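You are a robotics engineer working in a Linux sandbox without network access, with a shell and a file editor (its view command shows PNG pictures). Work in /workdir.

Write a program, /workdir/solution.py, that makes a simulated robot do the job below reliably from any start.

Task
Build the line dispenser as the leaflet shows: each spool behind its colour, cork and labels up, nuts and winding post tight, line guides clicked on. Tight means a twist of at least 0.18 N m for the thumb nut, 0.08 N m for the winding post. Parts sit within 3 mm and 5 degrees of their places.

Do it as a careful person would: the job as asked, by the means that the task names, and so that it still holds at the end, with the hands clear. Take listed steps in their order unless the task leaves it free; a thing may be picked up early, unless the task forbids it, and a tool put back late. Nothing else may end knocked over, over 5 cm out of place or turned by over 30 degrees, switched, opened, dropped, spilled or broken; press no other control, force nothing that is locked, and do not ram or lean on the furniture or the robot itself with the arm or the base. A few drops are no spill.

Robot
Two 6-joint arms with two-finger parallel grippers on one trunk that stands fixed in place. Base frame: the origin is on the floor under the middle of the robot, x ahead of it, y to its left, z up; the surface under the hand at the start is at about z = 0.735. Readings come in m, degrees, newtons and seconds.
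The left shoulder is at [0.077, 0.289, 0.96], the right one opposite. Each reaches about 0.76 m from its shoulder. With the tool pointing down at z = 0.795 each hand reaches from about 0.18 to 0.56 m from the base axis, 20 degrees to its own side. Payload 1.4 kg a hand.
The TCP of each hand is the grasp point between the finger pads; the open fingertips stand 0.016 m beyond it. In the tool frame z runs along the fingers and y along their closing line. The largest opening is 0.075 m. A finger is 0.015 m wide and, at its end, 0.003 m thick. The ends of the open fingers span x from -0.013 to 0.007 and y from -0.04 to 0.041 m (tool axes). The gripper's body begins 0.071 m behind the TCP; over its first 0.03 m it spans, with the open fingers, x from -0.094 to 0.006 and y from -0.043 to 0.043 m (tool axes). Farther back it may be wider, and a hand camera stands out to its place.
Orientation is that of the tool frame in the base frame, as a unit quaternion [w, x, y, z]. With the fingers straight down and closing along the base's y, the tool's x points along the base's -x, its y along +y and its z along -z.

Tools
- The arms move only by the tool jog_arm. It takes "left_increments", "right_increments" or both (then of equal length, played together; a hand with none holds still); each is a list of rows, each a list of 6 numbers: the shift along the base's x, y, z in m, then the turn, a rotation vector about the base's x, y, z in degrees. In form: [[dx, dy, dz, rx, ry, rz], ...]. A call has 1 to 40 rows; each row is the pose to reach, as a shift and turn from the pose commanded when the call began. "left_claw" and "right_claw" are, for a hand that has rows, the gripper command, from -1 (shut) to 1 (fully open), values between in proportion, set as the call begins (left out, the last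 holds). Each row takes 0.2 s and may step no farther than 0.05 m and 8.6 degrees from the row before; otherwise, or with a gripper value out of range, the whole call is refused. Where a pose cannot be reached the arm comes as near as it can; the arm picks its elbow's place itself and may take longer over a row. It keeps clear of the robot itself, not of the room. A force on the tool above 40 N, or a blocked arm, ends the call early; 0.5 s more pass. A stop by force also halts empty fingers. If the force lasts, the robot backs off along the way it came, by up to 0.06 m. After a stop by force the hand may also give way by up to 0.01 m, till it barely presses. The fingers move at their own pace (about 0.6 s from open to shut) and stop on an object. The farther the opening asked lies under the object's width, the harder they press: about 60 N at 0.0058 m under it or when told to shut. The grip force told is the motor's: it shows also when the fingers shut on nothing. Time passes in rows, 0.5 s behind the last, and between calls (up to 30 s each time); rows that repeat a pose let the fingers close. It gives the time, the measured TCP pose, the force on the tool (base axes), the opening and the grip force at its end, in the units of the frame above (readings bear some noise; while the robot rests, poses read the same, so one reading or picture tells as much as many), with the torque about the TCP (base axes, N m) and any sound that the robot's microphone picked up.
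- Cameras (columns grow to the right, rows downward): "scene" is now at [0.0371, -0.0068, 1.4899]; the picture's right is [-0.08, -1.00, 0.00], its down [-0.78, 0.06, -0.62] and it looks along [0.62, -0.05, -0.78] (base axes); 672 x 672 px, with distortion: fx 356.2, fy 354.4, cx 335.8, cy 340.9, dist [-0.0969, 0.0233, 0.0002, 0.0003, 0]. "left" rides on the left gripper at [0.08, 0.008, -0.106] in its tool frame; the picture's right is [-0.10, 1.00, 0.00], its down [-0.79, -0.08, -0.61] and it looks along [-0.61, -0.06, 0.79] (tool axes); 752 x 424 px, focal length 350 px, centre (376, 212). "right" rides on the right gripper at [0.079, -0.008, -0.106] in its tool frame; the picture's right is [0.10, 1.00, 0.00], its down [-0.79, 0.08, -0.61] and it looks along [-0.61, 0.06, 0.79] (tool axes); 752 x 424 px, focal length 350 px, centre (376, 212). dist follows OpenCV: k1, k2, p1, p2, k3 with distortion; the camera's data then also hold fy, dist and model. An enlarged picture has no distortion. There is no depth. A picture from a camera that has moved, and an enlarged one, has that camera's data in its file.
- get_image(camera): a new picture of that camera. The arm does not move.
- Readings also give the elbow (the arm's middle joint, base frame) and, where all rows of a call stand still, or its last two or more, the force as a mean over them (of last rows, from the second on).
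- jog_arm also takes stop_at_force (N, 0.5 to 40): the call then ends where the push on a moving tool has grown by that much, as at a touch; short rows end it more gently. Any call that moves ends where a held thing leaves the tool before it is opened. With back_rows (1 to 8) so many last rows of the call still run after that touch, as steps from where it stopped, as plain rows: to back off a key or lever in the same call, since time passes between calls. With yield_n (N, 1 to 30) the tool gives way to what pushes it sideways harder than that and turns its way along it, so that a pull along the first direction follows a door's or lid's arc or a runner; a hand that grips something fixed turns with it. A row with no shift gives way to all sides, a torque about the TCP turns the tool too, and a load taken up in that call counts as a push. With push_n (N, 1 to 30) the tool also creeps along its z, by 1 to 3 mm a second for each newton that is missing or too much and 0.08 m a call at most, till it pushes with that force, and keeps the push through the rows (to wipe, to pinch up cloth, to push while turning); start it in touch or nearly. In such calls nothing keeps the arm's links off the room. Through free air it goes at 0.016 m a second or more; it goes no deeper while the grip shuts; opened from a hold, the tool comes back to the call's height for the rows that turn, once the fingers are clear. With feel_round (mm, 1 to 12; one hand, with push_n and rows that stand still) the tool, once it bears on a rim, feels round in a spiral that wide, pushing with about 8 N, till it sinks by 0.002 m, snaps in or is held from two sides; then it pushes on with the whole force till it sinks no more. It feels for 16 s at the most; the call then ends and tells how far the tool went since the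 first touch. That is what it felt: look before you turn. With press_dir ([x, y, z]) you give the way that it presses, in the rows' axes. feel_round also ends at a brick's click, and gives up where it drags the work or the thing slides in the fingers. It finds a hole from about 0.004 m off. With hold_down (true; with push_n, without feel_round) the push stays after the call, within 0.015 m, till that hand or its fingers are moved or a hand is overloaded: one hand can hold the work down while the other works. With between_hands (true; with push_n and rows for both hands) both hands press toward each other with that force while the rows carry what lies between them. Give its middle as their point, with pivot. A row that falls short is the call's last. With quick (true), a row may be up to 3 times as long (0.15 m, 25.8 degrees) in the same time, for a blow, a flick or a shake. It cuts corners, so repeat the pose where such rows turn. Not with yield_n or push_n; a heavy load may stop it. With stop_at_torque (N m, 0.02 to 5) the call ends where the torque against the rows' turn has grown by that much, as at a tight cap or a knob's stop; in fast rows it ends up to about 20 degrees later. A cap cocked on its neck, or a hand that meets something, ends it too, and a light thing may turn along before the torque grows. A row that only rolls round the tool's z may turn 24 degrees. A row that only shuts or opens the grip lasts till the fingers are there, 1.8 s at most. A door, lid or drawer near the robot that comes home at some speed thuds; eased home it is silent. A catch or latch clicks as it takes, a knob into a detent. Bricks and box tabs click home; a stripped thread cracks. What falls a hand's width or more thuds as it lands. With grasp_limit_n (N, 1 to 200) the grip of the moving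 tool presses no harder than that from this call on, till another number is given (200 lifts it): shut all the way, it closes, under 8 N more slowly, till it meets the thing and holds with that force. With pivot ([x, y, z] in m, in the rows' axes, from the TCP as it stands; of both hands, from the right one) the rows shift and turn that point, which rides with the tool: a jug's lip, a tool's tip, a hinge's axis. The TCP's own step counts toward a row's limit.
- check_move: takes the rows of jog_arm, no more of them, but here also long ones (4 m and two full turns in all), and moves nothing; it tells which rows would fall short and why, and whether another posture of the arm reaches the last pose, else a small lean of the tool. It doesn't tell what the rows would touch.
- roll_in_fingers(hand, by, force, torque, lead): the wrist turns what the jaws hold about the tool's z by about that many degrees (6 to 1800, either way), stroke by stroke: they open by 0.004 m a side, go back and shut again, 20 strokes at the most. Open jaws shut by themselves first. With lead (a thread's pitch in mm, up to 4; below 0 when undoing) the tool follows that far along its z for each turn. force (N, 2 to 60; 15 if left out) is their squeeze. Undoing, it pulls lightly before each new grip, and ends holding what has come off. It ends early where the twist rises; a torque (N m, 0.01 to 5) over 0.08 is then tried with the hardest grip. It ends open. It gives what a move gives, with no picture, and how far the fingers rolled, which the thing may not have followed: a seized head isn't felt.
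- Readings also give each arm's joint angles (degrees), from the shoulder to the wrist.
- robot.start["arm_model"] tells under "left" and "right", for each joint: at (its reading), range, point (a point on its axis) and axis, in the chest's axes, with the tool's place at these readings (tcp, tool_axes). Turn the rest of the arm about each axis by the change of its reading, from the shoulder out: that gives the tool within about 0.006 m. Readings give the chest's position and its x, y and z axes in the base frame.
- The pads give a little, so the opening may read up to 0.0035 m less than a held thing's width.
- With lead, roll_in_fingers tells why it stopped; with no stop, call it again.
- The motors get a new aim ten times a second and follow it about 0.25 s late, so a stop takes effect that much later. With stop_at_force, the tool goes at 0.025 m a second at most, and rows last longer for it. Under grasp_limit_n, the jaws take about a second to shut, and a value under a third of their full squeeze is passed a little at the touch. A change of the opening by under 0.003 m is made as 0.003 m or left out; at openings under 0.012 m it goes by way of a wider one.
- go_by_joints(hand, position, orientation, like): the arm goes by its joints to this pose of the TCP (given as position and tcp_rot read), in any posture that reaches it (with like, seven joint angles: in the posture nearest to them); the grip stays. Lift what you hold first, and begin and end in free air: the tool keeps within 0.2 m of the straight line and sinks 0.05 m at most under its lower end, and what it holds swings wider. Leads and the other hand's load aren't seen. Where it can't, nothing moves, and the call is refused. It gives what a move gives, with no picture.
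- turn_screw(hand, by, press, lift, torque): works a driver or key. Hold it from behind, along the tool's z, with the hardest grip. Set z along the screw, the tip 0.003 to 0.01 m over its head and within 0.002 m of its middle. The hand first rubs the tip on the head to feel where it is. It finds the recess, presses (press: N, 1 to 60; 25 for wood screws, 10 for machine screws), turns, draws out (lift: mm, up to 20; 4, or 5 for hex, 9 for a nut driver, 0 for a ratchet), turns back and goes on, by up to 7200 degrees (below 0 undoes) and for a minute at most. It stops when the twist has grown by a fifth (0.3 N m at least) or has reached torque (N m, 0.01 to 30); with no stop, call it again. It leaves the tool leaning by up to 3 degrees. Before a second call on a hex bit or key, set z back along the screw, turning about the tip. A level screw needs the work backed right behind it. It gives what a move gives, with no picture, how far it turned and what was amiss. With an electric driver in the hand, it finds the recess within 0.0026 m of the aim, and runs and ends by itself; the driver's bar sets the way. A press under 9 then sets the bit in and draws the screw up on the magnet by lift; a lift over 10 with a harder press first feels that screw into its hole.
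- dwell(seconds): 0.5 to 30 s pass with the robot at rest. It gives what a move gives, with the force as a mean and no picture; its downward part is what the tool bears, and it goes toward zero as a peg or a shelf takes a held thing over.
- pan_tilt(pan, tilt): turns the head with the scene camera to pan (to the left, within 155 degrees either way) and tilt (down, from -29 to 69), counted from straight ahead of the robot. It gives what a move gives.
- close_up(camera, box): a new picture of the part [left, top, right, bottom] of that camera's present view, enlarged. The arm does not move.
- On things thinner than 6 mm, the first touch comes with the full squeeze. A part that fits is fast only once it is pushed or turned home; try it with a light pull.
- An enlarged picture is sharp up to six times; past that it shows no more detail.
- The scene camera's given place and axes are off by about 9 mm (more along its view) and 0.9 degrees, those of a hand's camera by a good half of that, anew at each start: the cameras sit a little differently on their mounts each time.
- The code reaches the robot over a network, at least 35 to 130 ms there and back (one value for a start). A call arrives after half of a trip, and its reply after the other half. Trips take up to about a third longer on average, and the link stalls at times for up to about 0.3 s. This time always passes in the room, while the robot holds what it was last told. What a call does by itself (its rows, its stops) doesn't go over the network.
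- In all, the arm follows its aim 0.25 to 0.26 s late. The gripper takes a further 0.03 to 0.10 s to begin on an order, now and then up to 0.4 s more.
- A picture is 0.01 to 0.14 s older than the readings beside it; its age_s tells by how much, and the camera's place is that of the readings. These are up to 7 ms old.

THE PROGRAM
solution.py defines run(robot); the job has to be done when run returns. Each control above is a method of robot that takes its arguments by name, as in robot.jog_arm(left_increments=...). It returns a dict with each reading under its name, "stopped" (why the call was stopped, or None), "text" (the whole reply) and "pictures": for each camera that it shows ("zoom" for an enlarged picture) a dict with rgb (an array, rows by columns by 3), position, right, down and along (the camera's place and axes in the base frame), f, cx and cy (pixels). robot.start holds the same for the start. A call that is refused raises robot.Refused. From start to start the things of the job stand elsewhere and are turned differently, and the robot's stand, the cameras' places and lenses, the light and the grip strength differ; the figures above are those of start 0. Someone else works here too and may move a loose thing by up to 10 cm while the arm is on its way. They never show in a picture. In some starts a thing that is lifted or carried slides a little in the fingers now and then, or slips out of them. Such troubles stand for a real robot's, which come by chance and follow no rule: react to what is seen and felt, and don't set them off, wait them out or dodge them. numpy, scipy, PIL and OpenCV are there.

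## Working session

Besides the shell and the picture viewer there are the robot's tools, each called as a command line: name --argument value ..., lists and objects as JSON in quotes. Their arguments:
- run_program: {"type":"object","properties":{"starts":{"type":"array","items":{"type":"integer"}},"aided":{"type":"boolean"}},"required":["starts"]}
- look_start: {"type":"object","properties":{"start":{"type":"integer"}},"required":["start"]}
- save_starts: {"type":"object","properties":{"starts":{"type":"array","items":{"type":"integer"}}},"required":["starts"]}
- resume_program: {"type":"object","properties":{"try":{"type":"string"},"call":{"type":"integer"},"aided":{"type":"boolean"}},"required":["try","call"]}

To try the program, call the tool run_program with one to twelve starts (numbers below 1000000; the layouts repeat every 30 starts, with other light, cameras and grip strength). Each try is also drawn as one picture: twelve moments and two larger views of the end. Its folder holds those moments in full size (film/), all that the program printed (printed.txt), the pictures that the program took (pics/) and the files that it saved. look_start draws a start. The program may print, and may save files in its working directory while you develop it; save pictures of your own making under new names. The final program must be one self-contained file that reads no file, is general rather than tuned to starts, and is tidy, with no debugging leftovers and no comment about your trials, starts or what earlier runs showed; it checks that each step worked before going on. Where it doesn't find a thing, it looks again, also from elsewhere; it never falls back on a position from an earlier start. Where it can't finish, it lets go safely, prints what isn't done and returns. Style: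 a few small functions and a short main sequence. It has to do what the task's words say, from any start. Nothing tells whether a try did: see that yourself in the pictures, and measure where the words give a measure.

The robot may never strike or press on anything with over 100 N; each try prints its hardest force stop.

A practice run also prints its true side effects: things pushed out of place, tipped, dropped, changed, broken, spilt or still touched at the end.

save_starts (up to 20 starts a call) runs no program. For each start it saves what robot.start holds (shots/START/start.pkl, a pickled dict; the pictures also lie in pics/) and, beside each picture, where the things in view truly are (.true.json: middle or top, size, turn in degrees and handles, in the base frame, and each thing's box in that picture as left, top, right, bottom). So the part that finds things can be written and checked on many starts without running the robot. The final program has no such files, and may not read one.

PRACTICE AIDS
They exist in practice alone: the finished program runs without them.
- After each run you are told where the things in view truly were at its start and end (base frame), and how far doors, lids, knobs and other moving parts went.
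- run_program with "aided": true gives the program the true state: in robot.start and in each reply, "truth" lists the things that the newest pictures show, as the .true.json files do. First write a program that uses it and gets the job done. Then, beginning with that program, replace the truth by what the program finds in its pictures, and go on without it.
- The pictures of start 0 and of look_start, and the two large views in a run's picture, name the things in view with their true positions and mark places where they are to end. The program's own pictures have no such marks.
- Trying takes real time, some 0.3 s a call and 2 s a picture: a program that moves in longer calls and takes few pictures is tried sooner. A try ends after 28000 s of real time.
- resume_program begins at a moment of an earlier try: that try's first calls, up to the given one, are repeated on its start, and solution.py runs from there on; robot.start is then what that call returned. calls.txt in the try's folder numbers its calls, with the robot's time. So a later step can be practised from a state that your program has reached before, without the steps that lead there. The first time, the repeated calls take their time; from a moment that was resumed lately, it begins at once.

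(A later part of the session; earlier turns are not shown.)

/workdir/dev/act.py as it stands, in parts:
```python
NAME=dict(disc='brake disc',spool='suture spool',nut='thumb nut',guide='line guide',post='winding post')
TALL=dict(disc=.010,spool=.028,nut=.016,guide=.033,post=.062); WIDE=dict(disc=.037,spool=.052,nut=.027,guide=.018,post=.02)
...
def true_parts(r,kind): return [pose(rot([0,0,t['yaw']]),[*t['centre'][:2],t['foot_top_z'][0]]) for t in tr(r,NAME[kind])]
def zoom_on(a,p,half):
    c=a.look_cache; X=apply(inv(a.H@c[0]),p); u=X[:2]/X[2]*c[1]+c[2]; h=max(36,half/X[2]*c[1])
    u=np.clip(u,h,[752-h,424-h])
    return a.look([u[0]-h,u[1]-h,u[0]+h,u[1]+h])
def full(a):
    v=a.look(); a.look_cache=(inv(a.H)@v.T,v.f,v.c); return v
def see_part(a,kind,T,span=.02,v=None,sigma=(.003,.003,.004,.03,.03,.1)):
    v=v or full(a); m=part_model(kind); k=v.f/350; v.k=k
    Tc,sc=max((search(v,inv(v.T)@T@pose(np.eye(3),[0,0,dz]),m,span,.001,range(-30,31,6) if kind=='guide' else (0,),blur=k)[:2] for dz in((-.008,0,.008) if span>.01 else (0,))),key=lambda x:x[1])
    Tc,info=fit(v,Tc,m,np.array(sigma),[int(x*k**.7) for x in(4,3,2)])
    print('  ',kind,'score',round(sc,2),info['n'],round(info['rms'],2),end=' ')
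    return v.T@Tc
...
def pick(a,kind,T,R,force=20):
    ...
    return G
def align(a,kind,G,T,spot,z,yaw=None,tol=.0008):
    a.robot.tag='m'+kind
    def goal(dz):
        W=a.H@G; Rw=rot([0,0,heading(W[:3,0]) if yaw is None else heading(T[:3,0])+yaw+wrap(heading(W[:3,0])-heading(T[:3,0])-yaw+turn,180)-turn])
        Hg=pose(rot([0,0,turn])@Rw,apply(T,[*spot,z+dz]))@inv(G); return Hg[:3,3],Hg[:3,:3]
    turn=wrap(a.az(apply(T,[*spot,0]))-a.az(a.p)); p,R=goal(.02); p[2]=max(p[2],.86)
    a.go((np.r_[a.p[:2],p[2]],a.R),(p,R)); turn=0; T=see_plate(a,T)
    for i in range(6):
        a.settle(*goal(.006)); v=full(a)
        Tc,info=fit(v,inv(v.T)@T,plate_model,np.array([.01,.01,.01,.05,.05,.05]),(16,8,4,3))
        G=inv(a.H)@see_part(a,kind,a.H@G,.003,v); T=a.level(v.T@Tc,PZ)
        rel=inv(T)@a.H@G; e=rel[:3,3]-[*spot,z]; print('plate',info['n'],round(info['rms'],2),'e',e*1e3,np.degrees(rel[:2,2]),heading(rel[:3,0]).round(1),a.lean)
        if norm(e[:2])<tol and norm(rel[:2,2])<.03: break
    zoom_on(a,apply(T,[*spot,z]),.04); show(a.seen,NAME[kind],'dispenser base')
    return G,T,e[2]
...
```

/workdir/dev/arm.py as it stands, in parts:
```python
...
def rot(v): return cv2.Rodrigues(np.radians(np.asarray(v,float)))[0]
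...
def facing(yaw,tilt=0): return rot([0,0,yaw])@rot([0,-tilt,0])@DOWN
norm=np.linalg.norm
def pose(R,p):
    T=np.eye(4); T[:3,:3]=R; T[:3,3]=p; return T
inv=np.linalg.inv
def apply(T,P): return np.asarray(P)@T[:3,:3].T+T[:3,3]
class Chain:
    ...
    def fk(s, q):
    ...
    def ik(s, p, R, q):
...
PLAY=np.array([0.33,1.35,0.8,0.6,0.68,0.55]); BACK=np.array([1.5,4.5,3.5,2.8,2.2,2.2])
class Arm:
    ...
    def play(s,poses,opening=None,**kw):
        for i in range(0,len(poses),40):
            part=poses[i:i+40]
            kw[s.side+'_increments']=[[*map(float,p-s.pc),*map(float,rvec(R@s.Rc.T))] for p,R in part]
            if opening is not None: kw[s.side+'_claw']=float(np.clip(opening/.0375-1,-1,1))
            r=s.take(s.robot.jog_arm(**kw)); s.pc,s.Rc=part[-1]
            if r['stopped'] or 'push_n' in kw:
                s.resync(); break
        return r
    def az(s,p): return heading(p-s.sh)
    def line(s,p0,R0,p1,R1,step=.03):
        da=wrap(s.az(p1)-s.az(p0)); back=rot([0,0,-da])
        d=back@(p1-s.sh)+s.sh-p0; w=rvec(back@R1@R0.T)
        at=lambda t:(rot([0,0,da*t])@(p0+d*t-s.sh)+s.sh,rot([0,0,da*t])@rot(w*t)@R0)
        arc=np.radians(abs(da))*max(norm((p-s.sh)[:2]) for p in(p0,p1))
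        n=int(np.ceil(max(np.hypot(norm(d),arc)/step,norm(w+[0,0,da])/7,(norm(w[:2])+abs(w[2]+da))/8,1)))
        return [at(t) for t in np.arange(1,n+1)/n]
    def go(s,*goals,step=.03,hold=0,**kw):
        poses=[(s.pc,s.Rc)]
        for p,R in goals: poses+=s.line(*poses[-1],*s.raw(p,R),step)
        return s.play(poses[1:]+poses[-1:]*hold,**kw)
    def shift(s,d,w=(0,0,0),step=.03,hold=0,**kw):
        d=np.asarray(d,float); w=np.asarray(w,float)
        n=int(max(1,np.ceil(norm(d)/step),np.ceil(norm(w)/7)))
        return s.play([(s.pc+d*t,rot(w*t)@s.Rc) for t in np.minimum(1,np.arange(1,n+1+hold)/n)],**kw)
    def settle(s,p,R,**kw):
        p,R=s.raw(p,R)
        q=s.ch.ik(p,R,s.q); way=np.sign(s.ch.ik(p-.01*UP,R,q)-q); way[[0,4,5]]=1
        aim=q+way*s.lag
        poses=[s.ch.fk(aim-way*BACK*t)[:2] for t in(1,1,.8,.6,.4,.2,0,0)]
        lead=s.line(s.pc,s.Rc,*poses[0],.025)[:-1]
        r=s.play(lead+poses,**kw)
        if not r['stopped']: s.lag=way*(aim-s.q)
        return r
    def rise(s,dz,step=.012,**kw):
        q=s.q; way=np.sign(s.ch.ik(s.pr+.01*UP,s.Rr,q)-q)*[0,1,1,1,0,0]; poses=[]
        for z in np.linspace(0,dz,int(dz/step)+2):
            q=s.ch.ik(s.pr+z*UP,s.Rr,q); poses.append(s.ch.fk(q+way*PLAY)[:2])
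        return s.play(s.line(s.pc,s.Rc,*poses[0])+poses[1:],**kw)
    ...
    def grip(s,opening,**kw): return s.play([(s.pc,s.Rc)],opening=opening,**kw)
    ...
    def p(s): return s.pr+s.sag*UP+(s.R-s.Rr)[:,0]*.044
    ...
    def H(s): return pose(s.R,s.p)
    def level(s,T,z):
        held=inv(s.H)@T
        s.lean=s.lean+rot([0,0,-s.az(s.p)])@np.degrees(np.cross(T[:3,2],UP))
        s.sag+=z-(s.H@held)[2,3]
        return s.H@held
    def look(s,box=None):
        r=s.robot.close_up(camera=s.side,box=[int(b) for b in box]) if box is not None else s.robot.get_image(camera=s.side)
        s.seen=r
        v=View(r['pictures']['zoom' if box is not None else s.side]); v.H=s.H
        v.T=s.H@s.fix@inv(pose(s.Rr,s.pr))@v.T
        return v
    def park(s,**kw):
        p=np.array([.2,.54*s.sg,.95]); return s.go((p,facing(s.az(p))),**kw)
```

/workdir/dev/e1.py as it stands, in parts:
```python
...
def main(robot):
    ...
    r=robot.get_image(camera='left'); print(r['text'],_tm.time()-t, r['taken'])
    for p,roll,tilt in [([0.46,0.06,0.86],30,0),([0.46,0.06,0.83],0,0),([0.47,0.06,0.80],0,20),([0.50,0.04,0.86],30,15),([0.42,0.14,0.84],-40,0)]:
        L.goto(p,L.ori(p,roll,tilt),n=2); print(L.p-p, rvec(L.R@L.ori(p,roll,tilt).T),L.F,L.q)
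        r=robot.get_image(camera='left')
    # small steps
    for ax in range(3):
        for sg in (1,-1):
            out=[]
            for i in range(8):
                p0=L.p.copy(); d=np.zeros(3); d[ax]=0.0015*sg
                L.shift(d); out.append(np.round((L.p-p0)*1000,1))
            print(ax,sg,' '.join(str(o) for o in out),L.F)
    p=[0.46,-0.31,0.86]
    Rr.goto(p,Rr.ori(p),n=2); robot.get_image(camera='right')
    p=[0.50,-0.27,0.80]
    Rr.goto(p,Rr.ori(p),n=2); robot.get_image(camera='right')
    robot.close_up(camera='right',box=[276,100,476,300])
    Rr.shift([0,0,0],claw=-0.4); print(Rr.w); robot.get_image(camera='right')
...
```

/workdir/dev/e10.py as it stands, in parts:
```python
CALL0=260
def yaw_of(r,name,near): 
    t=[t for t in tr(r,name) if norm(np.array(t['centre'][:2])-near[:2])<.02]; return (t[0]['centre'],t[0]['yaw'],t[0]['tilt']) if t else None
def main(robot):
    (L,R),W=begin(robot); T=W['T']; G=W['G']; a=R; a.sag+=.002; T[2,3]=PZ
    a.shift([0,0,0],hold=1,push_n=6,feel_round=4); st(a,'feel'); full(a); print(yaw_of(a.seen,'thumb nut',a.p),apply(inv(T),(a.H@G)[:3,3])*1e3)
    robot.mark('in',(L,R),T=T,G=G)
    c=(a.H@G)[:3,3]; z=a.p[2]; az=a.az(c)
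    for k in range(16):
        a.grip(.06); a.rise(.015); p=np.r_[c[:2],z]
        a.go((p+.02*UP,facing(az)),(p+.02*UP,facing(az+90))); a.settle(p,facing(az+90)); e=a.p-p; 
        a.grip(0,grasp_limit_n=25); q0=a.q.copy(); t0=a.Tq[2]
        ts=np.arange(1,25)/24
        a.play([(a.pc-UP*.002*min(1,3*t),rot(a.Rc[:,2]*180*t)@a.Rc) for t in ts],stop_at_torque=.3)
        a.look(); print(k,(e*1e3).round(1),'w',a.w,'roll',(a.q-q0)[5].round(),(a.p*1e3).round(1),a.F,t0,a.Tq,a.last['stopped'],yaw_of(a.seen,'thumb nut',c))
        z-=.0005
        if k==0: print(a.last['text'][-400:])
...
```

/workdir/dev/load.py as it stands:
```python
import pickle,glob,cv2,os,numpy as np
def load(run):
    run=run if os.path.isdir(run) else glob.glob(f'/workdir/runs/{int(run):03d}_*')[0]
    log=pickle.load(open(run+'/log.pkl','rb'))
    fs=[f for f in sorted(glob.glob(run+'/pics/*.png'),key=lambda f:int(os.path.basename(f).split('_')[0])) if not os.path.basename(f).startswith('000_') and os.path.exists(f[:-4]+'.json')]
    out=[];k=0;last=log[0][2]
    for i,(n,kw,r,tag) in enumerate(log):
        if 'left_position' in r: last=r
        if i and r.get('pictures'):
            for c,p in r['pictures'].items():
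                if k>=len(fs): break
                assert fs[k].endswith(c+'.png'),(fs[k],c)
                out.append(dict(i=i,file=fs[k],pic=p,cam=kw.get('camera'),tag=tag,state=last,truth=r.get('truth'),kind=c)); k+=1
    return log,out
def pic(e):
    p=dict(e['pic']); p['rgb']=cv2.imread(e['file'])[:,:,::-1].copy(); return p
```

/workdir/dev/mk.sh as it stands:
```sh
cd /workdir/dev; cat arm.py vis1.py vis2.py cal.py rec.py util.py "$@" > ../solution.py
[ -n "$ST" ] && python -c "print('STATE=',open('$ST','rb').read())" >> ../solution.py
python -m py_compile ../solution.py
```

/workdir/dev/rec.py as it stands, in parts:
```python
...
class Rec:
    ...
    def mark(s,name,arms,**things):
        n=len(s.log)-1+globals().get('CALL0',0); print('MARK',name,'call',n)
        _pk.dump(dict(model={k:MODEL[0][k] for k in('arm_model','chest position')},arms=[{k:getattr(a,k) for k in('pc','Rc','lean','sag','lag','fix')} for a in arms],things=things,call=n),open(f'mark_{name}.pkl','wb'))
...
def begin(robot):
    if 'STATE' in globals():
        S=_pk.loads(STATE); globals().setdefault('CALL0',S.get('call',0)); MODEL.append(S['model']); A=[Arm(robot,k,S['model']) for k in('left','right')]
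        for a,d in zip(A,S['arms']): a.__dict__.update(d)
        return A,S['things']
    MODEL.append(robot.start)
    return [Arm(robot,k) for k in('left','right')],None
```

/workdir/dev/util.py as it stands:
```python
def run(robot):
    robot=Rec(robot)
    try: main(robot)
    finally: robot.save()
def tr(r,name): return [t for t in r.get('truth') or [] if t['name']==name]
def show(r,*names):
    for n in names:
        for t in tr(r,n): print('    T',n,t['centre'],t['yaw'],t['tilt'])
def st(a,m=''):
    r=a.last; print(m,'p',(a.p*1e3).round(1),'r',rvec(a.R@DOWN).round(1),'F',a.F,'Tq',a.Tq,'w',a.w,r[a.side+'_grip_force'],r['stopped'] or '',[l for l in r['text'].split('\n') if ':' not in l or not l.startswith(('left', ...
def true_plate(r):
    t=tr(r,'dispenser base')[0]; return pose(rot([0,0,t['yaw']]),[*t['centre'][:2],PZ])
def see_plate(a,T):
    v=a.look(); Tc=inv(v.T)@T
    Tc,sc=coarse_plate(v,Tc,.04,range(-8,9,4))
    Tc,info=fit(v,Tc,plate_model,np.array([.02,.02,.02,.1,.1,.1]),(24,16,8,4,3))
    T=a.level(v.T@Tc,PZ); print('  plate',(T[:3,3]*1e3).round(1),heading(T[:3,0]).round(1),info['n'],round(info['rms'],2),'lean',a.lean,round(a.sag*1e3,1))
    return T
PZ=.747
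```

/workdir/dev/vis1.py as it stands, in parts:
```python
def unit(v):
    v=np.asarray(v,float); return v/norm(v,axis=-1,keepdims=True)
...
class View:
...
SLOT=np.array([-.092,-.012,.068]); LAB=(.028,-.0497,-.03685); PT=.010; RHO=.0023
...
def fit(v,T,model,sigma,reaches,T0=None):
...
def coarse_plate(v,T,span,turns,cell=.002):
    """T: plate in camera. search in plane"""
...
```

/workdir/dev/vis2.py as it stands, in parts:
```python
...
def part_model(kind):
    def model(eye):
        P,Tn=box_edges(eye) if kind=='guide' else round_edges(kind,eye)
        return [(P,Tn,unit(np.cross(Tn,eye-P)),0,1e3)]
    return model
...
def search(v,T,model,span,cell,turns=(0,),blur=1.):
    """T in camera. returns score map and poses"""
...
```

View /workdir/pics/a.png

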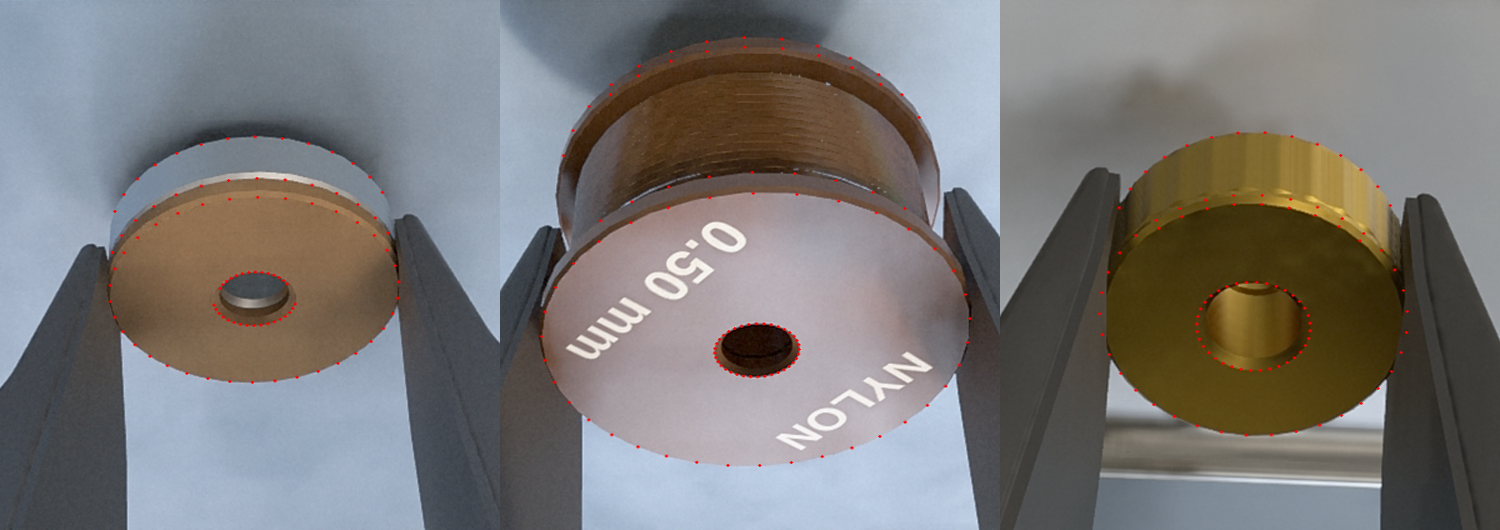

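```bash
cd /workdir/dev; python - <<'E'
s=open('vis2.py').read()
a=s.index("SHAPES="); b=s.index("GUIDE=")
s=s[:a]+'''RINGS=dict(disc=[(18.1,10,-1),(18.5,7.45,.35),(18.5,.6,.35),(5.2,10,-1)],
           spool=[(26,28,-1),(26,.5,.35),(26,2.45,.75),(5.2,28,-1)],
           nut=[(13.4,15.4,-1),(12.9,16,.75),(13.4,5.8,.35),(4.95,16,-1)],
           post=[(6,62,-1),(10,20,.3),(10,.5,.35)])
SIDES=dict(post=[(6,24,60),(10,2,18)])
def round_edges(kind,eye):
    P,Tn=[],[]; toward=np.arctan2(eye[1],eye[0])
    for r,z,arc in RINGS[kind]:
        a=np.linspace(-1,1,48 if r>8 else 24,endpoint=False)*np.pi; a=a[np.cos(a)>=arc]+toward
        out=np.c_[np.cos(a),np.sin(a),0*a]; P.append((out*r+z*UP)*1e-3); Tn.append(np.cross(UP,out))
    for r,z0,z1 in SIDES.get(kind,()):
        for a in toward+np.array([-1,1])*np.arccos(min(1,r*1e-3/norm(eye[:2]))):
            z=np.arange(z0,z1,1.5); P.append((np.outer(z,UP)+[r*np.cos(a),r*np.sin(a),0])*1e-3); Tn.append(np.tile(UP,(len(z),1)))
    return np.vstack(P),np.vstack(Tn)
'''+s[b:]
open('vis2.py','w').write(s)
E
cat > t9.py <<'E'
from rings import *
import rings
def plate(e):
    v=View(pic(e)); t=[t for t in e['truth'] if t['name']=='dispenser base'][0]
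    T=pose(rot([0,0,t['yaw']]),[*t['centre'][:2],.747]); Tc,sc=coarse_plate(v,inv(v.T)@T,.04,range(-8,9,4))
    Tc,info=fit(v,Tc,plate_model,np.array([.02,.02,.02,.1,.1,.1]),(24,16,8,4,3,2)); return v,Tc,info,T
for kind,run,idx in(('disc',11,[32,33,34,35]),('spool',11,[51,52,54]),('nut',12,[41,42,43,44,45])):
    log,P=load(run); name=dict(disc='brake disc',spool='suture spool',nut='thumb nut')[kind]
    for i in idx:
        e=P[i]
        try:
            if e['kind']!='zoom': vp,Tp,info,Tt=plate(e)
        except IndexError: print('no plate'); continue
        t=min([t for t in e['truth'] if t['name']==name],key=lambda t:norm(t['centre']-apply(Tt,[-.012,.028,.03])))
        true=apply(inv(Tt),[*t['centre'][:2],t['foot_top_z'][0]])
        v=View(pic(e)); m=part_model(kind); T0=inv(v.T)@vp.T@Tp@pose(np.eye(3),true)
        k=v.f/350; T,sc,_=search(v,T0,m,.004,.0005,blur=k)
        T,inf=fit(v,T,m,np.array([.003,.003,.005,.05,.05,.1]),[int(x*k**.7) for x in(4,3,2,2)])
        rel=inv(Tp)@inv(vp.T)@v.T@T; eye=unit(inv(Tp)[:3,3]-rel[:3,3])
        print(kind,e['kind'],'est',(rel[:3,3]*1e3).round(1),np.degrees(rel[:2,2]),'true',(true*1e3).round(1),inf['n'],round(inf['rms'],2),'plate',info['n'],round(info['rms'],2),np.sqrt(np.diag(info['cov']))[:3]*1e3,'eye',eye)
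E
python t9.py
```

```text
disc left est [-14.   26.1  64.9] [ 1.08 -0.62] true [-11.7  27.3  63. ] 94 0.47 plate 136 0.34 [0.29 0.05 0.21] eye [-0.58 -0.44  0.69]
disc zoom est [-14.1  26.   65.2] [ 1.27 -0.61] true [-11.7  27.3  63. ] 99 0.42 plate 136 0.34 [0.29 0.05 0.21] eye [-0.58 -0.44  0.69]
disc left est [-13.2  26.6   2.4] [ 1.72 -0.58] true [-11.4  28.3   0. ] 102 0.42 plate 164 0.34 [0.15 0.03 0.08] eye [-0.57 -0.44  0.69]
disc left est [-13.8  26.7   3.5] [-1.    1.17] true [-11.4  28.3   0. ] 97 0.53 plate 152 0.35 [0.33 0.05 0.24] eye [-0.43 -0.33  0.84]
spool left est [-12.2  27.   63.7] [0.54 0.05] true [-9.5 27.6 62. ] 84 0.46 plate 127 0.34 [0.29 0.06 0.23] eye [-0.53 -0.4   0.74]
spool zoom est [-12.3  26.9  63.9] [0.7  0.15] true [-9.5 27.6 62. ] 87 0.45 plate 127 0.34 [0.29 0.06 0.23] eye [-0.53 -0.4   0.74]
spool left est [-14.7  27.   13.4] [0.69 0.28] true [-12.4  28.6  10. ] 82 0.6 plate 135 0.32 [0.29 0.06 0.27] eye [-0.38 -0.29  0.88]
nut right est [-11.8  27.   67. ] [0.79 1.27] true [-12.7  30.1  63. ] 80 0.6 plate 125 0.26 [0.15 0.07 0.1 ] eye [ 0.24 -0.51  0.82]
nut zoom est [-11.9  26.8  67.3] [1.96 1.22] true [-12.7  30.1  63. ] 90 0.39 plate 125 0.26 [0.15 0.07 0.1 ] eye [ 0.25 -0.52  0.82]
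nut right est [-12.1  27.7  59.7] [0.67 0.71] true [-12.7  30.1  56. ] 81 0.49 plate 124 0.27 [0.15 0.07 0.1 ] eye [ 0.24 -0.52  0.82]
nut right est [-14.8  28.5  49.5] [ 0.74 -0.59] true [-11.4  28.3  45. ] 85 0.41 plate 131 0.12 [0.1  0.07 0.16] eye [-0.51  0.12  0.85]
nut right est [-14.9  28.6  49.1] [ 0.58 -1.16] true [-11.4  28.3  45. ] 84 0.39 plate 120 0.18 [0.11 0.08 0.12] eye [-0.56  0.13  0.82]
```

```bash
cd /workdir/dev; python - <<'E'
s=open('vis2.py').read()
a=s.index("RINGS="); b=s.index("SIDES=")
s=s[:a]+'''RINGS=dict(disc=[(18.55,10,-1),(18.96,7.4,.35),(18.96,.35,.35),(5.33,10,-1)],
           spool=[(26.6,28,-1),(26.6,0,.35),(26.6,1.9,.75),(5.3,28,-1)],
           nut=[(13.95,15.4,-1),(13.45,16,.75),(13.95,5.4,.35),(5.15,16,-1)],
           post=[(6,62,-1),(10,20,.3),(10,.5,.35)])
'''+s[b:]
open('vis2.py','w').write(s)
s=open('act.py').read()
s=s.replace("G=inv(a.H)@see_part(a,kind,a.H@G,.003,v); T=a.level(v.T@Tc,PZ)","T=a.level(v.T@Tc,PZ)")
s=s.replace("turn=0; T=see_plate(a,T)","turn=0; T=see_plate(a,T); full(a)\n    G=inv(a.H)@see_part(a,kind,a.H@G,.004,zoom_on(a,apply(a.H@G,TALL[kind]/2*UP),.035)); print(G[:3,3]*1e3,G[:3,2])")
s=s.replace("for i in range(6):\n        a.settle","for i in range(8):\n        a.settle").replace("tol=.0008","tol=.0006")
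s+='''
def yaw_of(r,name,near): 
    t=[t for t in tr(r,name) if norm(np.array(t['centre'][:2])-near[:2])<.02]; return (t[0]['centre'],t[0]['yaw'],t[0]['tilt']) if t else None
def strokes(a,kind,n,tq,force=25,pitch=.00125):
    c=a.p.copy(); z=a.p[2]; az=a.az(c)
    for k in range(n):
        a.grip(WIDE[kind]+.025); a.rise(.012); p=np.r_[c[:2],z]
        a.go((p+.02*UP,facing(az)),(p+.02*UP,facing(az+90))); a.settle(p,facing(az+90)); e=a.p-p
        a.grip(0,grasp_limit_n=force); q0=a.q.copy(); t0=a.Tq[2]
        ts=np.arange(1,25)/24
        a.play([(a.pc-UP*.002*min(1,3*t),rot(a.Rc[:,2]*190*t)@a.Rc) for t in ts],stop_at_torque=tq)
        a.look(); print(k,(e*1e3).round(1),'w',a.w,'roll',(a.q-q0)[5].round(),(a.p*1e3).round(1),a.F,t0,a.Tq,a.last['stopped'],yaw_of(a.seen,NAME[kind],c))
        z-=pitch/2
        if a.last['stopped'] or a.w<.005: print(a.last['text'][:200],a.last['text'][-200:]); break
'''
open('act.py','w').write(s)
E
cat > e11.py <<'E'
CALL0=224
def main(robot):
    (L,R),W=begin(robot); T=W['T']; a=R; a.sag+=.002; T[2,3]=PZ
    r=robot.get_image(camera='scene'); kind='nut'
    Tp=min(true_parts(r,kind),key=lambda T:norm(T[:2,3]-[.5,-.283])); Rg=facing(a.az(Tp[:3,3]),0)
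    G=pick(a,kind,Tp,Rg,30)
    G,T,h=align(a,kind,G,T,[SLOT[1],.028],.056)
    robot.mark('nut',(L,R),T=T,G=G,h=h)
    for d in(h+.004,.008,.005):
        a.shift([0,0,-d],step=.003,hold=1); st(a,'in'); z=apply(inv(T),(a.H@G)[:3,3])*1e3; print(z)
    full(a); show(a.seen,NAME[kind]); zoom_on(a,(a.H@G)[:3,3],.035)
    robot.mark('nuton',(L,R),T=T,G=G,h=h)
    if z[2]<52: strokes(a,kind,16,.3)
    robot.mark('tight',(L,R),T=T,G=G)
E
ST=../runs/012_start9/mark_dragged.pkl sh mk.sh act.py e11.py
```

```text
(no output)
```

resume_program --try "012_start9" --call 224 --aided true

```text
start 9: the program ran to its end; ended at 279 s after 42 calls; force stops 0; side effects: disp nut is still touched; picture: runs/014_start9/film.png
truly, at the start (base frame, m): dispenser base middle [0.497, 0.045, 0.769], turned -88.0 degrees; brake disc middle [0.627, -0.074, 0.74], turned -98.0 degrees; suture spool middle [0.54, 0.329, 0.749], turned -106.0 degrees; brake disc middle [0.547, 0.414, 0.74], turned 177.0 degrees; suture spool middle [0.583, 0.241, 0.749], turned -64.0 degrees; brake disc middle [0.665, 0.056, 0.74], turned -173.0 degrees; suture spool middle [0.41, 0.252, 0.749], turned -52.0 degrees; thumb nut middle [0.496, -0.213, 0.747], turned 3.0 degrees; line guide middle [0.406, -0.217, 0.755], turned -79.0 degrees; thumb nut middle [0.499, -0.283, 0.747], turned 3.0 degrees; line guide middle [0.408, -0.269, 0.755], turned -99.0 degrees; thumb nut middle [0.502, -0.353, 0.747], turned 3.0 degrees; line guide middle [0.411, -0.321, 0.755], turned -82.0 degrees; winding post middle [0.418, -0.372, 0.77], turned 3.0 degrees; fittings tray middle [0.449, -0.29, 0.74], turned -87.0 degrees
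truly, at the end (base frame, m): dispenser base middle [0.307, -0.035, 0.769], turned -63.0 degrees; brake disc middle [0.627, -0.074, 0.74], turned -98.0 degrees; suture spool middle [0.54, 0.329, 0.749], turned -106.0 degrees; suture spool middle [0.583, 0.241, 0.749], turned -64.0 degrees; brake disc middle [0.665, 0.056, 0.74], turned -173.0 degrees; suture spool middle [0.326, -0.013, 0.771], turned -80.0 degrees; thumb nut middle [0.493, -0.216, 0.747], turned 4.0 degrees; line guide middle [0.403, -0.222, 0.755], turned -78.0 degrees; thumb nut middle [0.327, -0.012, 0.8], turned -24.0 degrees; line guide middle [0.407, -0.274, 0.755], turned -98.0 degrees; thumb nut middle [0.503, -0.355, 0.747], turned 4.0 degrees; line guide middle [0.411, -0.325, 0.755], turned -81.0 degrees; winding post middle [0.419, -0.376, 0.77], turned 4.0 degrees; fittings tray middle [0.448, -0.294, 0.74], turned -86.0 degrees
0.07]
   nut score 0.75 86 0.5 [ 498.4 -285.2  739. ] lean [-2.46  0.1   0.  ] 1.0
   off [-2.48  0.6 ] [ 0.29  0.06 -0.03]
   nut score 0.75 88 0.55 [ 498.7 -285.3  739. ] lean [-2.67  0.18  0.  ] 0.8
   off [ 3.03 -0.83] [-0.03 -0.32  0.09]
down p [ 502.1 -285.8  758.1] r [-0.  -0.4  2. ] F [-0.2 -1.1  1.1] Tq [0.01 0.06 0.07] w 0.055 0.1  ['stops so far: 1']
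   nut score 0.76 82 0.44 [ -4.12   0.71 -18.73]
shut p [ 501.5 -286.   756.2] r [-0.5 -0.2  2.1] F [ 0.4 -0.3  3.1] Tq [ 0.01  0.02 -0.01] w 0.0264 28.9  ['stops so far: 1']
   nut score 0.73 83 0.48 in hand [ 3.84 -0.15 16.33] [-0.01 -0.   -1.  ]
up p [ 496.8 -286.4  782.4] r [-0.4  0.8  1.9] F [ 0.2 -0.4 -2.3] Tq [ 0.01 -0.05 -0.04] w 0.0264 28.7  ['stops so far: 1']
    T thumb nut [0.493, -0.216, 0.747] 4.0 0
    T thumb nut [0.493, -0.287, 0.772] 3.0 1
    T thumb nut [0.503, -0.355, 0.747] 4.0 0
  plate [303.8 -31.8 747. ] -63.6 147 0.37 lean [-2.29  1.18  0.  ] -3.4
   nut score 0.51 88 0.44 [ 2.78  1.38 16.45] [ 0.01 -0.   -1.  ]
plate 128 0.28 e [-2.54 -2.25  6.11] [-0.05 -0.09] 112.9 [-2.27  0.98  0.  ]
plate 132 0.32 e [-0.54 -0.2   7.44] [-0.06 -0.09] 112.9 [-2.23  1.08  0.  ]
    T thumb nut [0.493, -0.216, 0.747] 4.0 0
    T thumb nut [0.327, -0.012, 0.818] 49.0 0
    T thumb nut [0.503, -0.355, 0.747] 4.0 0
    T dispenser base [0.307, -0.035, 0.769] -63.0 0
MARK nut call 254
in p [326.8  -5.9 818.7] r [-0.1  0.1 47.3] F [-1.  -2.1  2.9] Tq [0.02 0.01 0.07] w 0.0264 28.5  ['stops so far: 1']
[-13.28  28.64  55.23]
in p [326.2  -6.6 809.1] r [-0.4  0.9 47.3] F [0.7 0.6 5.4] Tq [0.   0.03 0.02] w 0.0264 28.3  ['stops so far: 1']
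[-12.86  27.56  45.68]
in p [326.1  -6.5 808.8] r [-0.4  0.9 47.3] F [0.7 0.7 6.6] Tq [0.04 0.08 0.02] w 0.0264 28.1  ['stops so far: 1']
[-13.    27.52  45.38]
    T thumb nut [0.493, -0.216, 0.747] 4.0 0
    T thumb nut [0.327, -0.012, 0.8] 49.0 0
    T thumb nut [0.503, -0.355, 0.747] 4.0 0
MARK nuton call 259
0 [ 8.   7.  16.6] w 0.0 roll 173.0 [323.1  -5.3 822.1] [ 1.8 -2.  14.9] 0.01 [-0.15  0.04  0.06] None ([0.327, -0.012, 0.8], -24.0, 0)
time: 279.1
left_position: [0.1964, 0.5405, 0.9433]
left_tcp_rot: [0.006, -0.493, 0.87, 0.015]
left_wrist_force: [-1.1, -0.3, 0.8]
left_wrist_torque: [0.03, 0.03, -0.01]
left_width: 0.0302
left_grip_f bout the tool's z of: [20.0, -220.0]
chest position: [-0.0001, -0.0002, 0.96]
chest axes: [[1.0, 0.0, 0.0002], [0.0, 1.0, 0.0001], [-0.0002, -0.0001, 1.0]]
head pan, tilt: [-2.0, 57.4]
stops so far: 1
MARK tight call 266
```

```bash
cd /workdir/dev; cat > e12.py <<'E'
def main(robot):
    (L,R),W=begin(robot); a=R; a.park()
    for p,roll,tilt in (([.50,-.40,.83],0,0),([.33,-.01,.85],90,0),([.30,-.3,.80],0,0)):
        p=np.array(p); Rg=facing(a.az(p)+roll,tilt); a.go((p+.03*UP,Rg))
        q=a.ch.ik(p,Rg,a.q); way=np.sign(a.ch.ik(p-.01*UP,Rg,q)-q); way[[0,4,5]]=1; print('pose',p,q,way)
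        A=BACK*1.3; at=lambda ts:[a.ch.fk(q-way*A*t)[:2] for t in ts]
        a.play(a.line(a.pc,a.Rc,*at([0])[0])+at([0]))
        a.play(at([.5,1,1])); print(' up lag',way*(q-way*A-a.q))
        a.play(at([.8,.6,.4,.2,0,0]))
        for prof in([1,.8,.6,.4,.2,0,0],[1,.5,0,0],[1,.7,.45,.28,.15,.07,.02,0,0],[1,.6,.4,.35,.3,.25,.2,.15,.1,.05,0,0],[1,.85,.7,.6,.5,.4,.3,.2,.1,0,0]):
            Q,P=[],[]
            for i in range(5):
                a.play(at([.5,1]+prof)); Q.append(way*(q-a.q)); P.append(rot([0,0,-a.az(p)])@(a.pr-p)*1e3)
            print(len(prof),'lag',np.mean(Q,0),'sd',np.std(Q,0),'p',np.mean(P,0),np.std(P,0))
E
sh mk.sh e12.py
```

```text
(no output)
```

run_program --starts '[6]'

```text
start 6: the program ran to its end; ended at 183 s after 88 calls; force stops 0; side effects: none; picture: runs/015_start6/film.png
truly, at the start (base frame, m): dispenser base middle [0.324, -0.022, 0.769], turned -15.0 degrees; brake disc middle [0.589, 0.014, 0.74], turned 147.0 degrees; suture spool middle [0.4, 0.219, 0.749], turned -126.0 degrees; brake disc middle [0.721, 0.393, 0.74], turned 161.0 degrees; suture spool middle [0.593, 0.226, 0.749], turned -124.0 degrees; brake disc middle [0.575, 0.326, 0.74], turned -15.0 degrees; suture spool middle [0.5, 0.285, 0.749], turned -31.0 degrees; thumb nut middle [0.496, -0.279, 0.747], turned -30.0 degrees; line guide middle [0.418, -0.234, 0.755], turned -112.0 degrees; thumb nut middle [0.461, -0.34, 0.747], turned -30.0 degrees; line guide middle [0.392, -0.279, 0.755], turned -132.0 degrees; thumb nut middle [0.426, -0.4, 0.747], turned -30.0 degrees; line guide middle [0.366, -0.324, 0.755], turned -115.0 degrees; winding post middle [0.345, -0.37, 0.77], turned -30.0 degrees; fittings tray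 middle [0.415, -0.319, 0.74], turned -120.0 degrees
truly, at the end (base frame, m): dispenser base middle [0.324, -0.022, 0.769], turned -15.0 degrees; brake disc middle [0.589, 0.014, 0.74], turned 147.0 degrees; suture spool middle [0.4, 0.219, 0.749], turned -126.0 degrees; suture spool middle [0.593, 0.226, 0.749], turned -124.0 degrees; brake disc middle [0.575, 0.326, 0.74], turned -15.0 degrees; suture spool middle [0.5, 0.285, 0.749], turned -31.0 degrees; thumb nut middle [0.496, -0.279, 0.747], turned -30.0 degrees; line guide middle [0.418, -0.234, 0.755], turned -112.0 degrees; thumb nut middle [0.461, -0.34, 0.747], turned -30.0 degrees; line guide middle [0.392, -0.279, 0.755], turned -132.0 degrees; thumb nut middle [0.426, -0.4, 0.747], turned -30.0 degrees; line guide middle [0.366, -0.324, 0.755], turned -115.0 degrees; winding post middle [0.345, -0.37, 0.77], turned -30.0 degrees; fittings tray middle [0.415, -0.319, 0.74], turned -120.0 degrees
pose [ 0.5  -0.4   0.83] [-12.8   58.28  51.99  69.73  90.     0.  ] [ 1.  1.  1. -1.  1.  1.]
 up lag [ 0.05 -0.89 -0.7  -0.89 -0.79 -0.58]
7 lag [0.36 1.28 0.59 0.79 0.68 0.58] sd [0.03 0.6  1.24 0.79 0.18 0.06] p [ 2.13 -1.34 12.36] [1.28 0.42 0.91]
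4 lag [0.35 0.7  0.62 0.98 0.78 0.77] sd [0.13 0.9  1.66 0.72 0.06 0.22] p [ 0.28 -1.06  8.24] [2.81 1.05 1.09]
9 lag [0.37 1.37 0.62 0.67 0.71 0.51] sd [0.09 0.34 0.58 0.4  0.05 0.11] p [ 3.01 -1.24 13.12] [1.01 0.6  0.78]
12 lag [0.3  1.34 0.16 0.4  0.45 0.34] sd [0.11 0.3  0.23 0.17 0.06 0.14] p [ 1.97 -1.34 11.  ] [0.54 0.85 1.55]
11 lag [0.35 1.27 0.5  0.63 0.69 0.47] sd [0.05 0.28 0.37 0.22 0.12 0.06] p [ 2.42 -1.09 11.9 ] [0.86 0.36 1.7 ]
pose [ 0.33 -0.01  0.85] [ 53.38  32.92  92.09  55.    90.01 -83.66] [ 1.  1.  1. -1.  1.  1.]
 up lag [ 10.11  -8.82   7.62   4.88  -1.75 -18.06]
7 lag [ 11.82  -2.7   12.3    8.69   1.16 -15.12] sd [0.   0.01 0.04 0.03 0.   0.  ] p [  6.89 -76.46  32.44] [0.06 0.03 0.1 ]
4 lag [ 11.78  -2.71  12.37   8.76   1.16 -15.17] sd [0.01 0.01 0.03 0.02 0.   0.01] p [  7.   -76.17  32.72] [0.06 0.11 0.07]
9 lag [ 11.73  -2.6   12.25   8.61   1.07 -15.21] sd [0.   0.01 0.04 0.02 0.   0.  ] p [  7.17 -76.09  32.98] [0.07 0.03 0.07]
12 lag [ 11.73  -2.65  12.39   8.7    1.07 -15.22] sd [0.   0.03 0.07 0.04 0.   0.  ] p [  7.44 -76.09  33.22] [0.14 0.04 0.07]
11 lag [ 11.72  -2.71  12.54   8.79   1.07 -15.22] sd [0.   0.01 0.03 0.02 0.   0.  ] p [  7.74 -76.08  33.46] [0.05 0.04 0.05]
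pose [ 0.3 -0.3  0.8] [  0.    17.44 129.19  33.36  90.     0.01] [ 1.  1.  1. -1.  1.  1.]
 up lag [  9.13  -9.13  19.55  10.58  -1.15 -18.06]
7 lag [ 10.79  -4.21  19.26  12.86  -0.88 -15.94] sd [0.14 0.22 0.26 0.23 0.08 0.09] p [ 63.74 -48.18  45.76] [0.62 0.64 0.76]
4 lag [ 10.8   -4.11  19.    12.89  -0.82 -15.97] sd [0.16 0.14 0.24 0.33 0.05 0.24] p [ 62.26 -47.76  45.48] [0.51 0.96 1.45]
9 lag [ 10.82  -4.13  19.14  12.63  -0.75 -16.  ] sd [0.07 0.11 0.18 0.23 0.05 0.15] p [ 64.18 -47.96  45.66] [0.8  0.46 0.71]
12 lag [ 10.84  -4.12  19.26  12.74  -0.8  -15.99] sd [0.02 0.11 0.1  0.07 0.07 0.07] p [ 64.42 -48.3   46.18] [0.46 0.26 0.25]
11 lag [ 10.85  -4.35  19.56  13.    -0.85 -15.89] sd [0.07 0.13 0.24 0.2  0.1  0.11] p [ 64.7  -48.66  46.18] [0.66 0.44 0.58]
```

```bash
cd /workdir/dev; python - <<'E'
import pickle,numpy as np
np.set_printoptions(precision=2,suppress=True,linewidth=170)
l=pickle.load(open('../runs/015_start6/log.pkl','rb'))
for i in range(5,31): print(i,l[i][2]['time'],np.delete(l[i][2]['right_joint angles'],2),np.array(l[i][2]['right_position'])*1e3)
for i in (31,32): print([x for x in l[i][2]['text'].split('\n') if not x.startswith(('left_','right_','chest'))],l[i][2]['stopped'])
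E
```

```text
5 11.8 [-13.3  56.7  51.9  70.3  89.3  -0.9] [ 501.  -402.6  842.2]
6 14.4 [-13.1  56.9  51.5  70.6  89.6  -0.4] [ 501.5 -401.9  842.4]
7 16.8 [-13.2  56.1  53.2  69.5  89.1  -0.6] [ 499.8 -400.6  842.1]
8 19.2 [-13.1  56.6  52.4  69.7  89.5  -0.6] [ 501.6 -402.1  840.9]
9 21.6 [-13.2  57.8  49.8  71.5  89.2  -0.7] [ 503.1 -402.5  842.7]
10 23.9 [-13.2  57.4  50.4  71.2  89.1  -0.7] [ 502.9 -401.8  843.7]
11 25.7 [-13.2  56.2  53.6  69.8  89.1  -1. ] [ 496.3 -400.8  839.8]
12 27.5 [-13.1  56.9  52.9  70.1  89.3  -0.5] [ 497.2 -400.1  837. ]
13 29.3 [-13.1  58.3  50.2  71.   89.3  -0.8] [ 502.4 -401.5  837. ]
14 31.1 [-13.   58.6  49.3  71.7  89.3  -0.5] [ 503.4 -400.2  838.8]
15 32.9 [-13.3  58.   50.6  71.1  89.2  -1. ] [ 500.9 -402.9  838.6]
16 35.6 [-13.3  57.1  50.9  70.7  89.3  -0.6] [ 503.  -402.9  844. ]
17 38.4 [-13.1  57.3  50.6  70.7  89.4  -0.4] [ 504.1 -401.6  843.1]
18 41.2 [-13.2  56.5  51.9  70.2  89.3  -0.4] [ 501.7 -401.7  843.8]
19 44.0 [-13.1  57.1  51.3  70.7  89.3  -0.6] [ 501.5 -400.9  841.8]
20 46.8 [-13.2  56.6  51.9  69.9  89.3  -0.6] [ 503.  -402.3  842.9]
21 50.1 [-13.   56.9  51.7  70.2  89.5  -0.4] [ 501.7 -401.3  841.4]
22 53.5 [-13.1  56.7  52.2  69.9  89.5  -0.4] [ 501.3 -402.   841.4]
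23 56.9 [-13.   57.3  51.7  70.2  89.6  -0.2] [ 501.3 -400.6  839.2]
24 60.5 [-13.2  56.6  51.7  70.1  89.5  -0.6] [ 502.3 -403.4  843.5]
25 63.9 [-13.1  57.2  51.7  70.2  89.5  -0.4] [ 501.5 -401.4  839.5]
26 67.0 [-13.1  57.4  51.1  70.6  89.4  -0.5] [ 501.8 -401.7  840.2]
27 70.2 [-13.1  57.1  50.8  70.7  89.2  -0.5] [ 503.6 -401.3  844. ]
28 73.4 [-13.2  56.7  51.9  70.1  89.3  -0.4] [ 501.8 -402.   842.2]
29 76.6 [-13.2  56.7  51.7  70.2  89.2  -0.6] [ 502.5 -401.6  843.4]
30 79.8 [-13.1  57.4  51.4  70.6  89.5  -0.4] [ 500.9 -401.4  839.7]
['time: 84.4', 'right hand out of reach, approached as far as the arm can: row 19 (row 19: the arm would meet the other arm; short by 0.02 m and 7.0 degrees)', "right joints allow a turn about the tool's z of: [190.0, 0.0]", 'head pan, tilt: [-2.1, 62.6]'] None
['time: 85.2', 'right hand out of reach, approached as far as the arm can: row 1 (row 1: the arm would meet the other arm; short by 0.032 m and 0.0 degrees)', "right joints allow a turn about the tool's z of: [190.0, 0.0]", 'head pan, tilt: [-2.1, 62.6]'] None
```

```bash
cd /workdir/dev; python - <<'E'
s=open('arm.py').read()
s=s.replace("for t in(1,1,.8,.6,.4,.2,0,0)]","for t in(1,1,.72,.5,.34,.22,.12,.05,0,0)]")
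s=s.replace("if not r['stopped']: s.lag=way*(aim-s.q)","if not r['stopped']: s.lag+=.5*(np.clip(way*(aim-s.q),0,2.5*PLAY)-s.lag)")
s=s.replace("if r['stopped'] or 'push_n' in kw:","if r['stopped'] or 'out of reach' in r['text'] or 'push_n' in kw:\n                print('RESYNC',r['stopped'],[l for l in r['text'].split('\\n') if 'out of reach' in l])")
open('arm.py','w').write(s)
s=open('act.py').read()
s=s.replace("a.grip(WIDE[kind]+.025); a.rise(.012)","a.grip(.07); a.rise(.012)")
s=s.replace("a.settle(p,facing(az+90)); e=a.p-p","""
        for j in range(4):
            a.settle(p,facing(az+90)); e=a.p-p
            if norm(e)<.003: break""").replace("facing(az+90))); \n","facing(az+90)))\n").replace("print(k,(e","print(k,j,(e")
open('act.py','w').write(s)
E
cat > e13.py <<'E'
def main(robot):
    (L,R),W=begin(robot); T=W['T']; a=R; G=W['G']; a.lag=PLAY.copy()
    a.sag-=.003
    strokes(a,'nut',16,.3)
    robot.mark('tight',(L,R),T=T,G=G)
E
sed -i 's/c=a.p.copy(); z=a.p\[2\]; az/c=a.p.copy(); z=a.p[2]+.003; az/' act.py; sed -i '/a.sag-=/d' e13.py
ST=../runs/014_start9/mark_nuton.pkl sh mk.sh act.py e13.py
```

```text
(no output)
```

resume_program --try "014_start9" --call 259 --aided true

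```text
start 9: the program ran to its end; ended at 537 s after 101 calls; force stops 0; side effects: disp nut is still touched; picture: runs/016_start9/film.png
truly, at the start (base frame, m): dispenser base middle [0.497, 0.045, 0.769], turned -88.0 degrees; brake disc middle [0.627, -0.074, 0.74], turned -98.0 degrees; suture spool middle [0.54, 0.329, 0.749], turned -106.0 degrees; brake disc middle [0.547, 0.414, 0.74], turned 177.0 degrees; suture spool middle [0.583, 0.241, 0.749], turned -64.0 degrees; brake disc middle [0.665, 0.056, 0.74], turned -173.0 degrees; suture spool middle [0.41, 0.252, 0.749], turned -52.0 degrees; thumb nut middle [0.496, -0.213, 0.747], turned 3.0 degrees; line guide middle [0.406, -0.217, 0.755], turned -79.0 degrees; thumb nut middle [0.499, -0.283, 0.747], turned 3.0 degrees; line guide middle [0.408, -0.269, 0.755], turned -99.0 degrees; thumb nut middle [0.502, -0.353, 0.747], turned 3.0 degrees; line guide middle [0.411, -0.321, 0.755], turned -82.0 degrees; winding post middle [0.418, -0.372, 0.77], turned 3.0 degrees; fittings tray middle [0.449, -0.29, 0.74], turned -87.0 degrees
truly, at the end (base frame, m): dispenser base middle [0.307, -0.035, 0.769], turned -63.0 degrees; suture spool middle [0.54, 0.329, 0.749], turned -106.0 degrees; suture spool middle [0.583, 0.241, 0.749], turned -64.0 degrees; brake disc middle [0.665, 0.056, 0.74], turned -173.0 degrees; suture spool middle [0.327, -0.012, 0.771], turned -92.0 degrees; thumb nut middle [0.493, -0.216, 0.747], turned 4.0 degrees; line guide middle [0.403, -0.222, 0.755], turned -78.0 degrees; thumb nut middle [0.327, -0.012, 0.793], turned 33.0 degrees; fittings tray middle [0.448, -0.294, 0.74], turned -86.0 degrees
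0 3 [-2.5 -1.8 -3.2] w 0.0266 roll 173.0 [324.1  -9.1 805.4] [2.7 0.9 6.8] 0.03 [-0.09  0.02  0.06] None ([0.327, -0.012, 0.8], -139.0, 0)
1 0 [-2.3 -1.1 -1.3] w 0.0269 roll 174.0 [324.3  -9.2 803.9] [3.8 0.3 6.9] 0.02 [ 0.07 -0.07  0.03] None ([0.327, -0.012, 0.799], 39.0, 0)
2 1 [-1.4 -0.  -0.8] w 0.0269 roll 174.0 [324.4  -8.9 806.2] [ 2.1 -0.5  7.1] 0.02 [ 0.   -0.06  0.  ] None ([0.327, -0.012, 0.798], -148.0, 0)
3 1 [-2.2 -0.3 -0.6] w 0.0271 roll 173.0 [324.2  -9.  805.3] [2.4 0.9 7. ] 0.01 [ 0.03 -0.13  0.07] None ([0.327, -0.012, 0.798], 23.0, 0)
4 0 [-1.5 -0.6 -0.1] w 0.0266 roll 173.0 [324.6  -9.2 803.4] [2.5 0.6 7.4] 0.03 [ 0.05 -0.17  0.06] None ([0.327, -0.012, 0.797], -167.0, 0)
5 3 [-2.2 -0.4 -0.6] w 0.0266 roll 174.0 [324.4  -9.  803.9] [ 2.3 -0.7  7.7] 0.0 [ 0.15 -0.09  0.05] None ([0.327, -0.012, 0.797], 9.0, 0)
6 1 [-1.  -1.3 -1.8] w 0.0271 roll 174.0 [324.   -8.3 802.2] [ 2.1 -0.4  6.9] 0.05 [ 0.02 -0.06  0.04] None ([0.327, -0.012, 0.796], -178.0, 0)
7 3 [-2.2 -0.3 -2.8] w 0.0274 roll 173.0 [324.5  -9.3 800.1] [3.1 0.2 6.6] 0.04 [ 0.12 -0.16  0.07] None ([0.327, -0.012, 0.795], -7.0, 0)
8 3 [-2.7 -2.4 -2.2] w 0.0269 roll 173.0 [324.2  -9.  801. ] [ 2.9 -0.1  8. ] 0.06 [ 0.01 -0.14  0.03] None ([0.327, -0.012, 0.795], 163.0, 0)
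9 2 [-2.1 -0.7 -1.7] w 0.0266 roll 173.0 [324.5  -9.4 800. ] [3.2 0.  6.4] 0.0 [ 0.17 -0.24  0.1 ] None ([0.327, -0.012, 0.794], -20.0, 0)
10 0 [-1.7 -0.4 -0.9] w 0.0269 roll 174.0 [323.8  -8.6 800.8] [2.2 0.3 8.3] 0.03 [ 0.04 -0.07  0.08] None ([0.327, -0.012, 0.793], 154.0, 0)
RESYNC stopped in row 19 (right hand): the torque grew by the amount asked; the commanded pose is now the measured one []
11 0 [-1.2 -0.2 -1.1] w 0.0269 roll 127.0 [320.8  -9.6 801.2] [-2.5 -0.2  1.2] 0.04 [-0.16  0.02 -0.05] stopped in row 19 (right hand): the torque grew by the amount asked; the commanded pose is now the measured one ([0.327, -0.012, 0.793], 33.0, 0)
time: 537.0
left_position: [0.1965, 0.5402, 0.9432]
left_tcp_rot: [0.006, -0.493, 0.87, 0.014]
left_wrist_force: [-0.1, -0.3, -0.9]
left_wrist_torque: [0.0, -0.02, 0.0]
left_width: 0.0302
left_grip_fo .0, 0.0], [0.0, 1.0, 0.0], [0.0, 0.0, 1.0]]
head pan, tilt: [-2.0, 57.4]
stops so far: 1
stopped in row 19 (right hand): the torque grew by the amount asked; the commanded pose is now the measured one
MARK tight call 360
```

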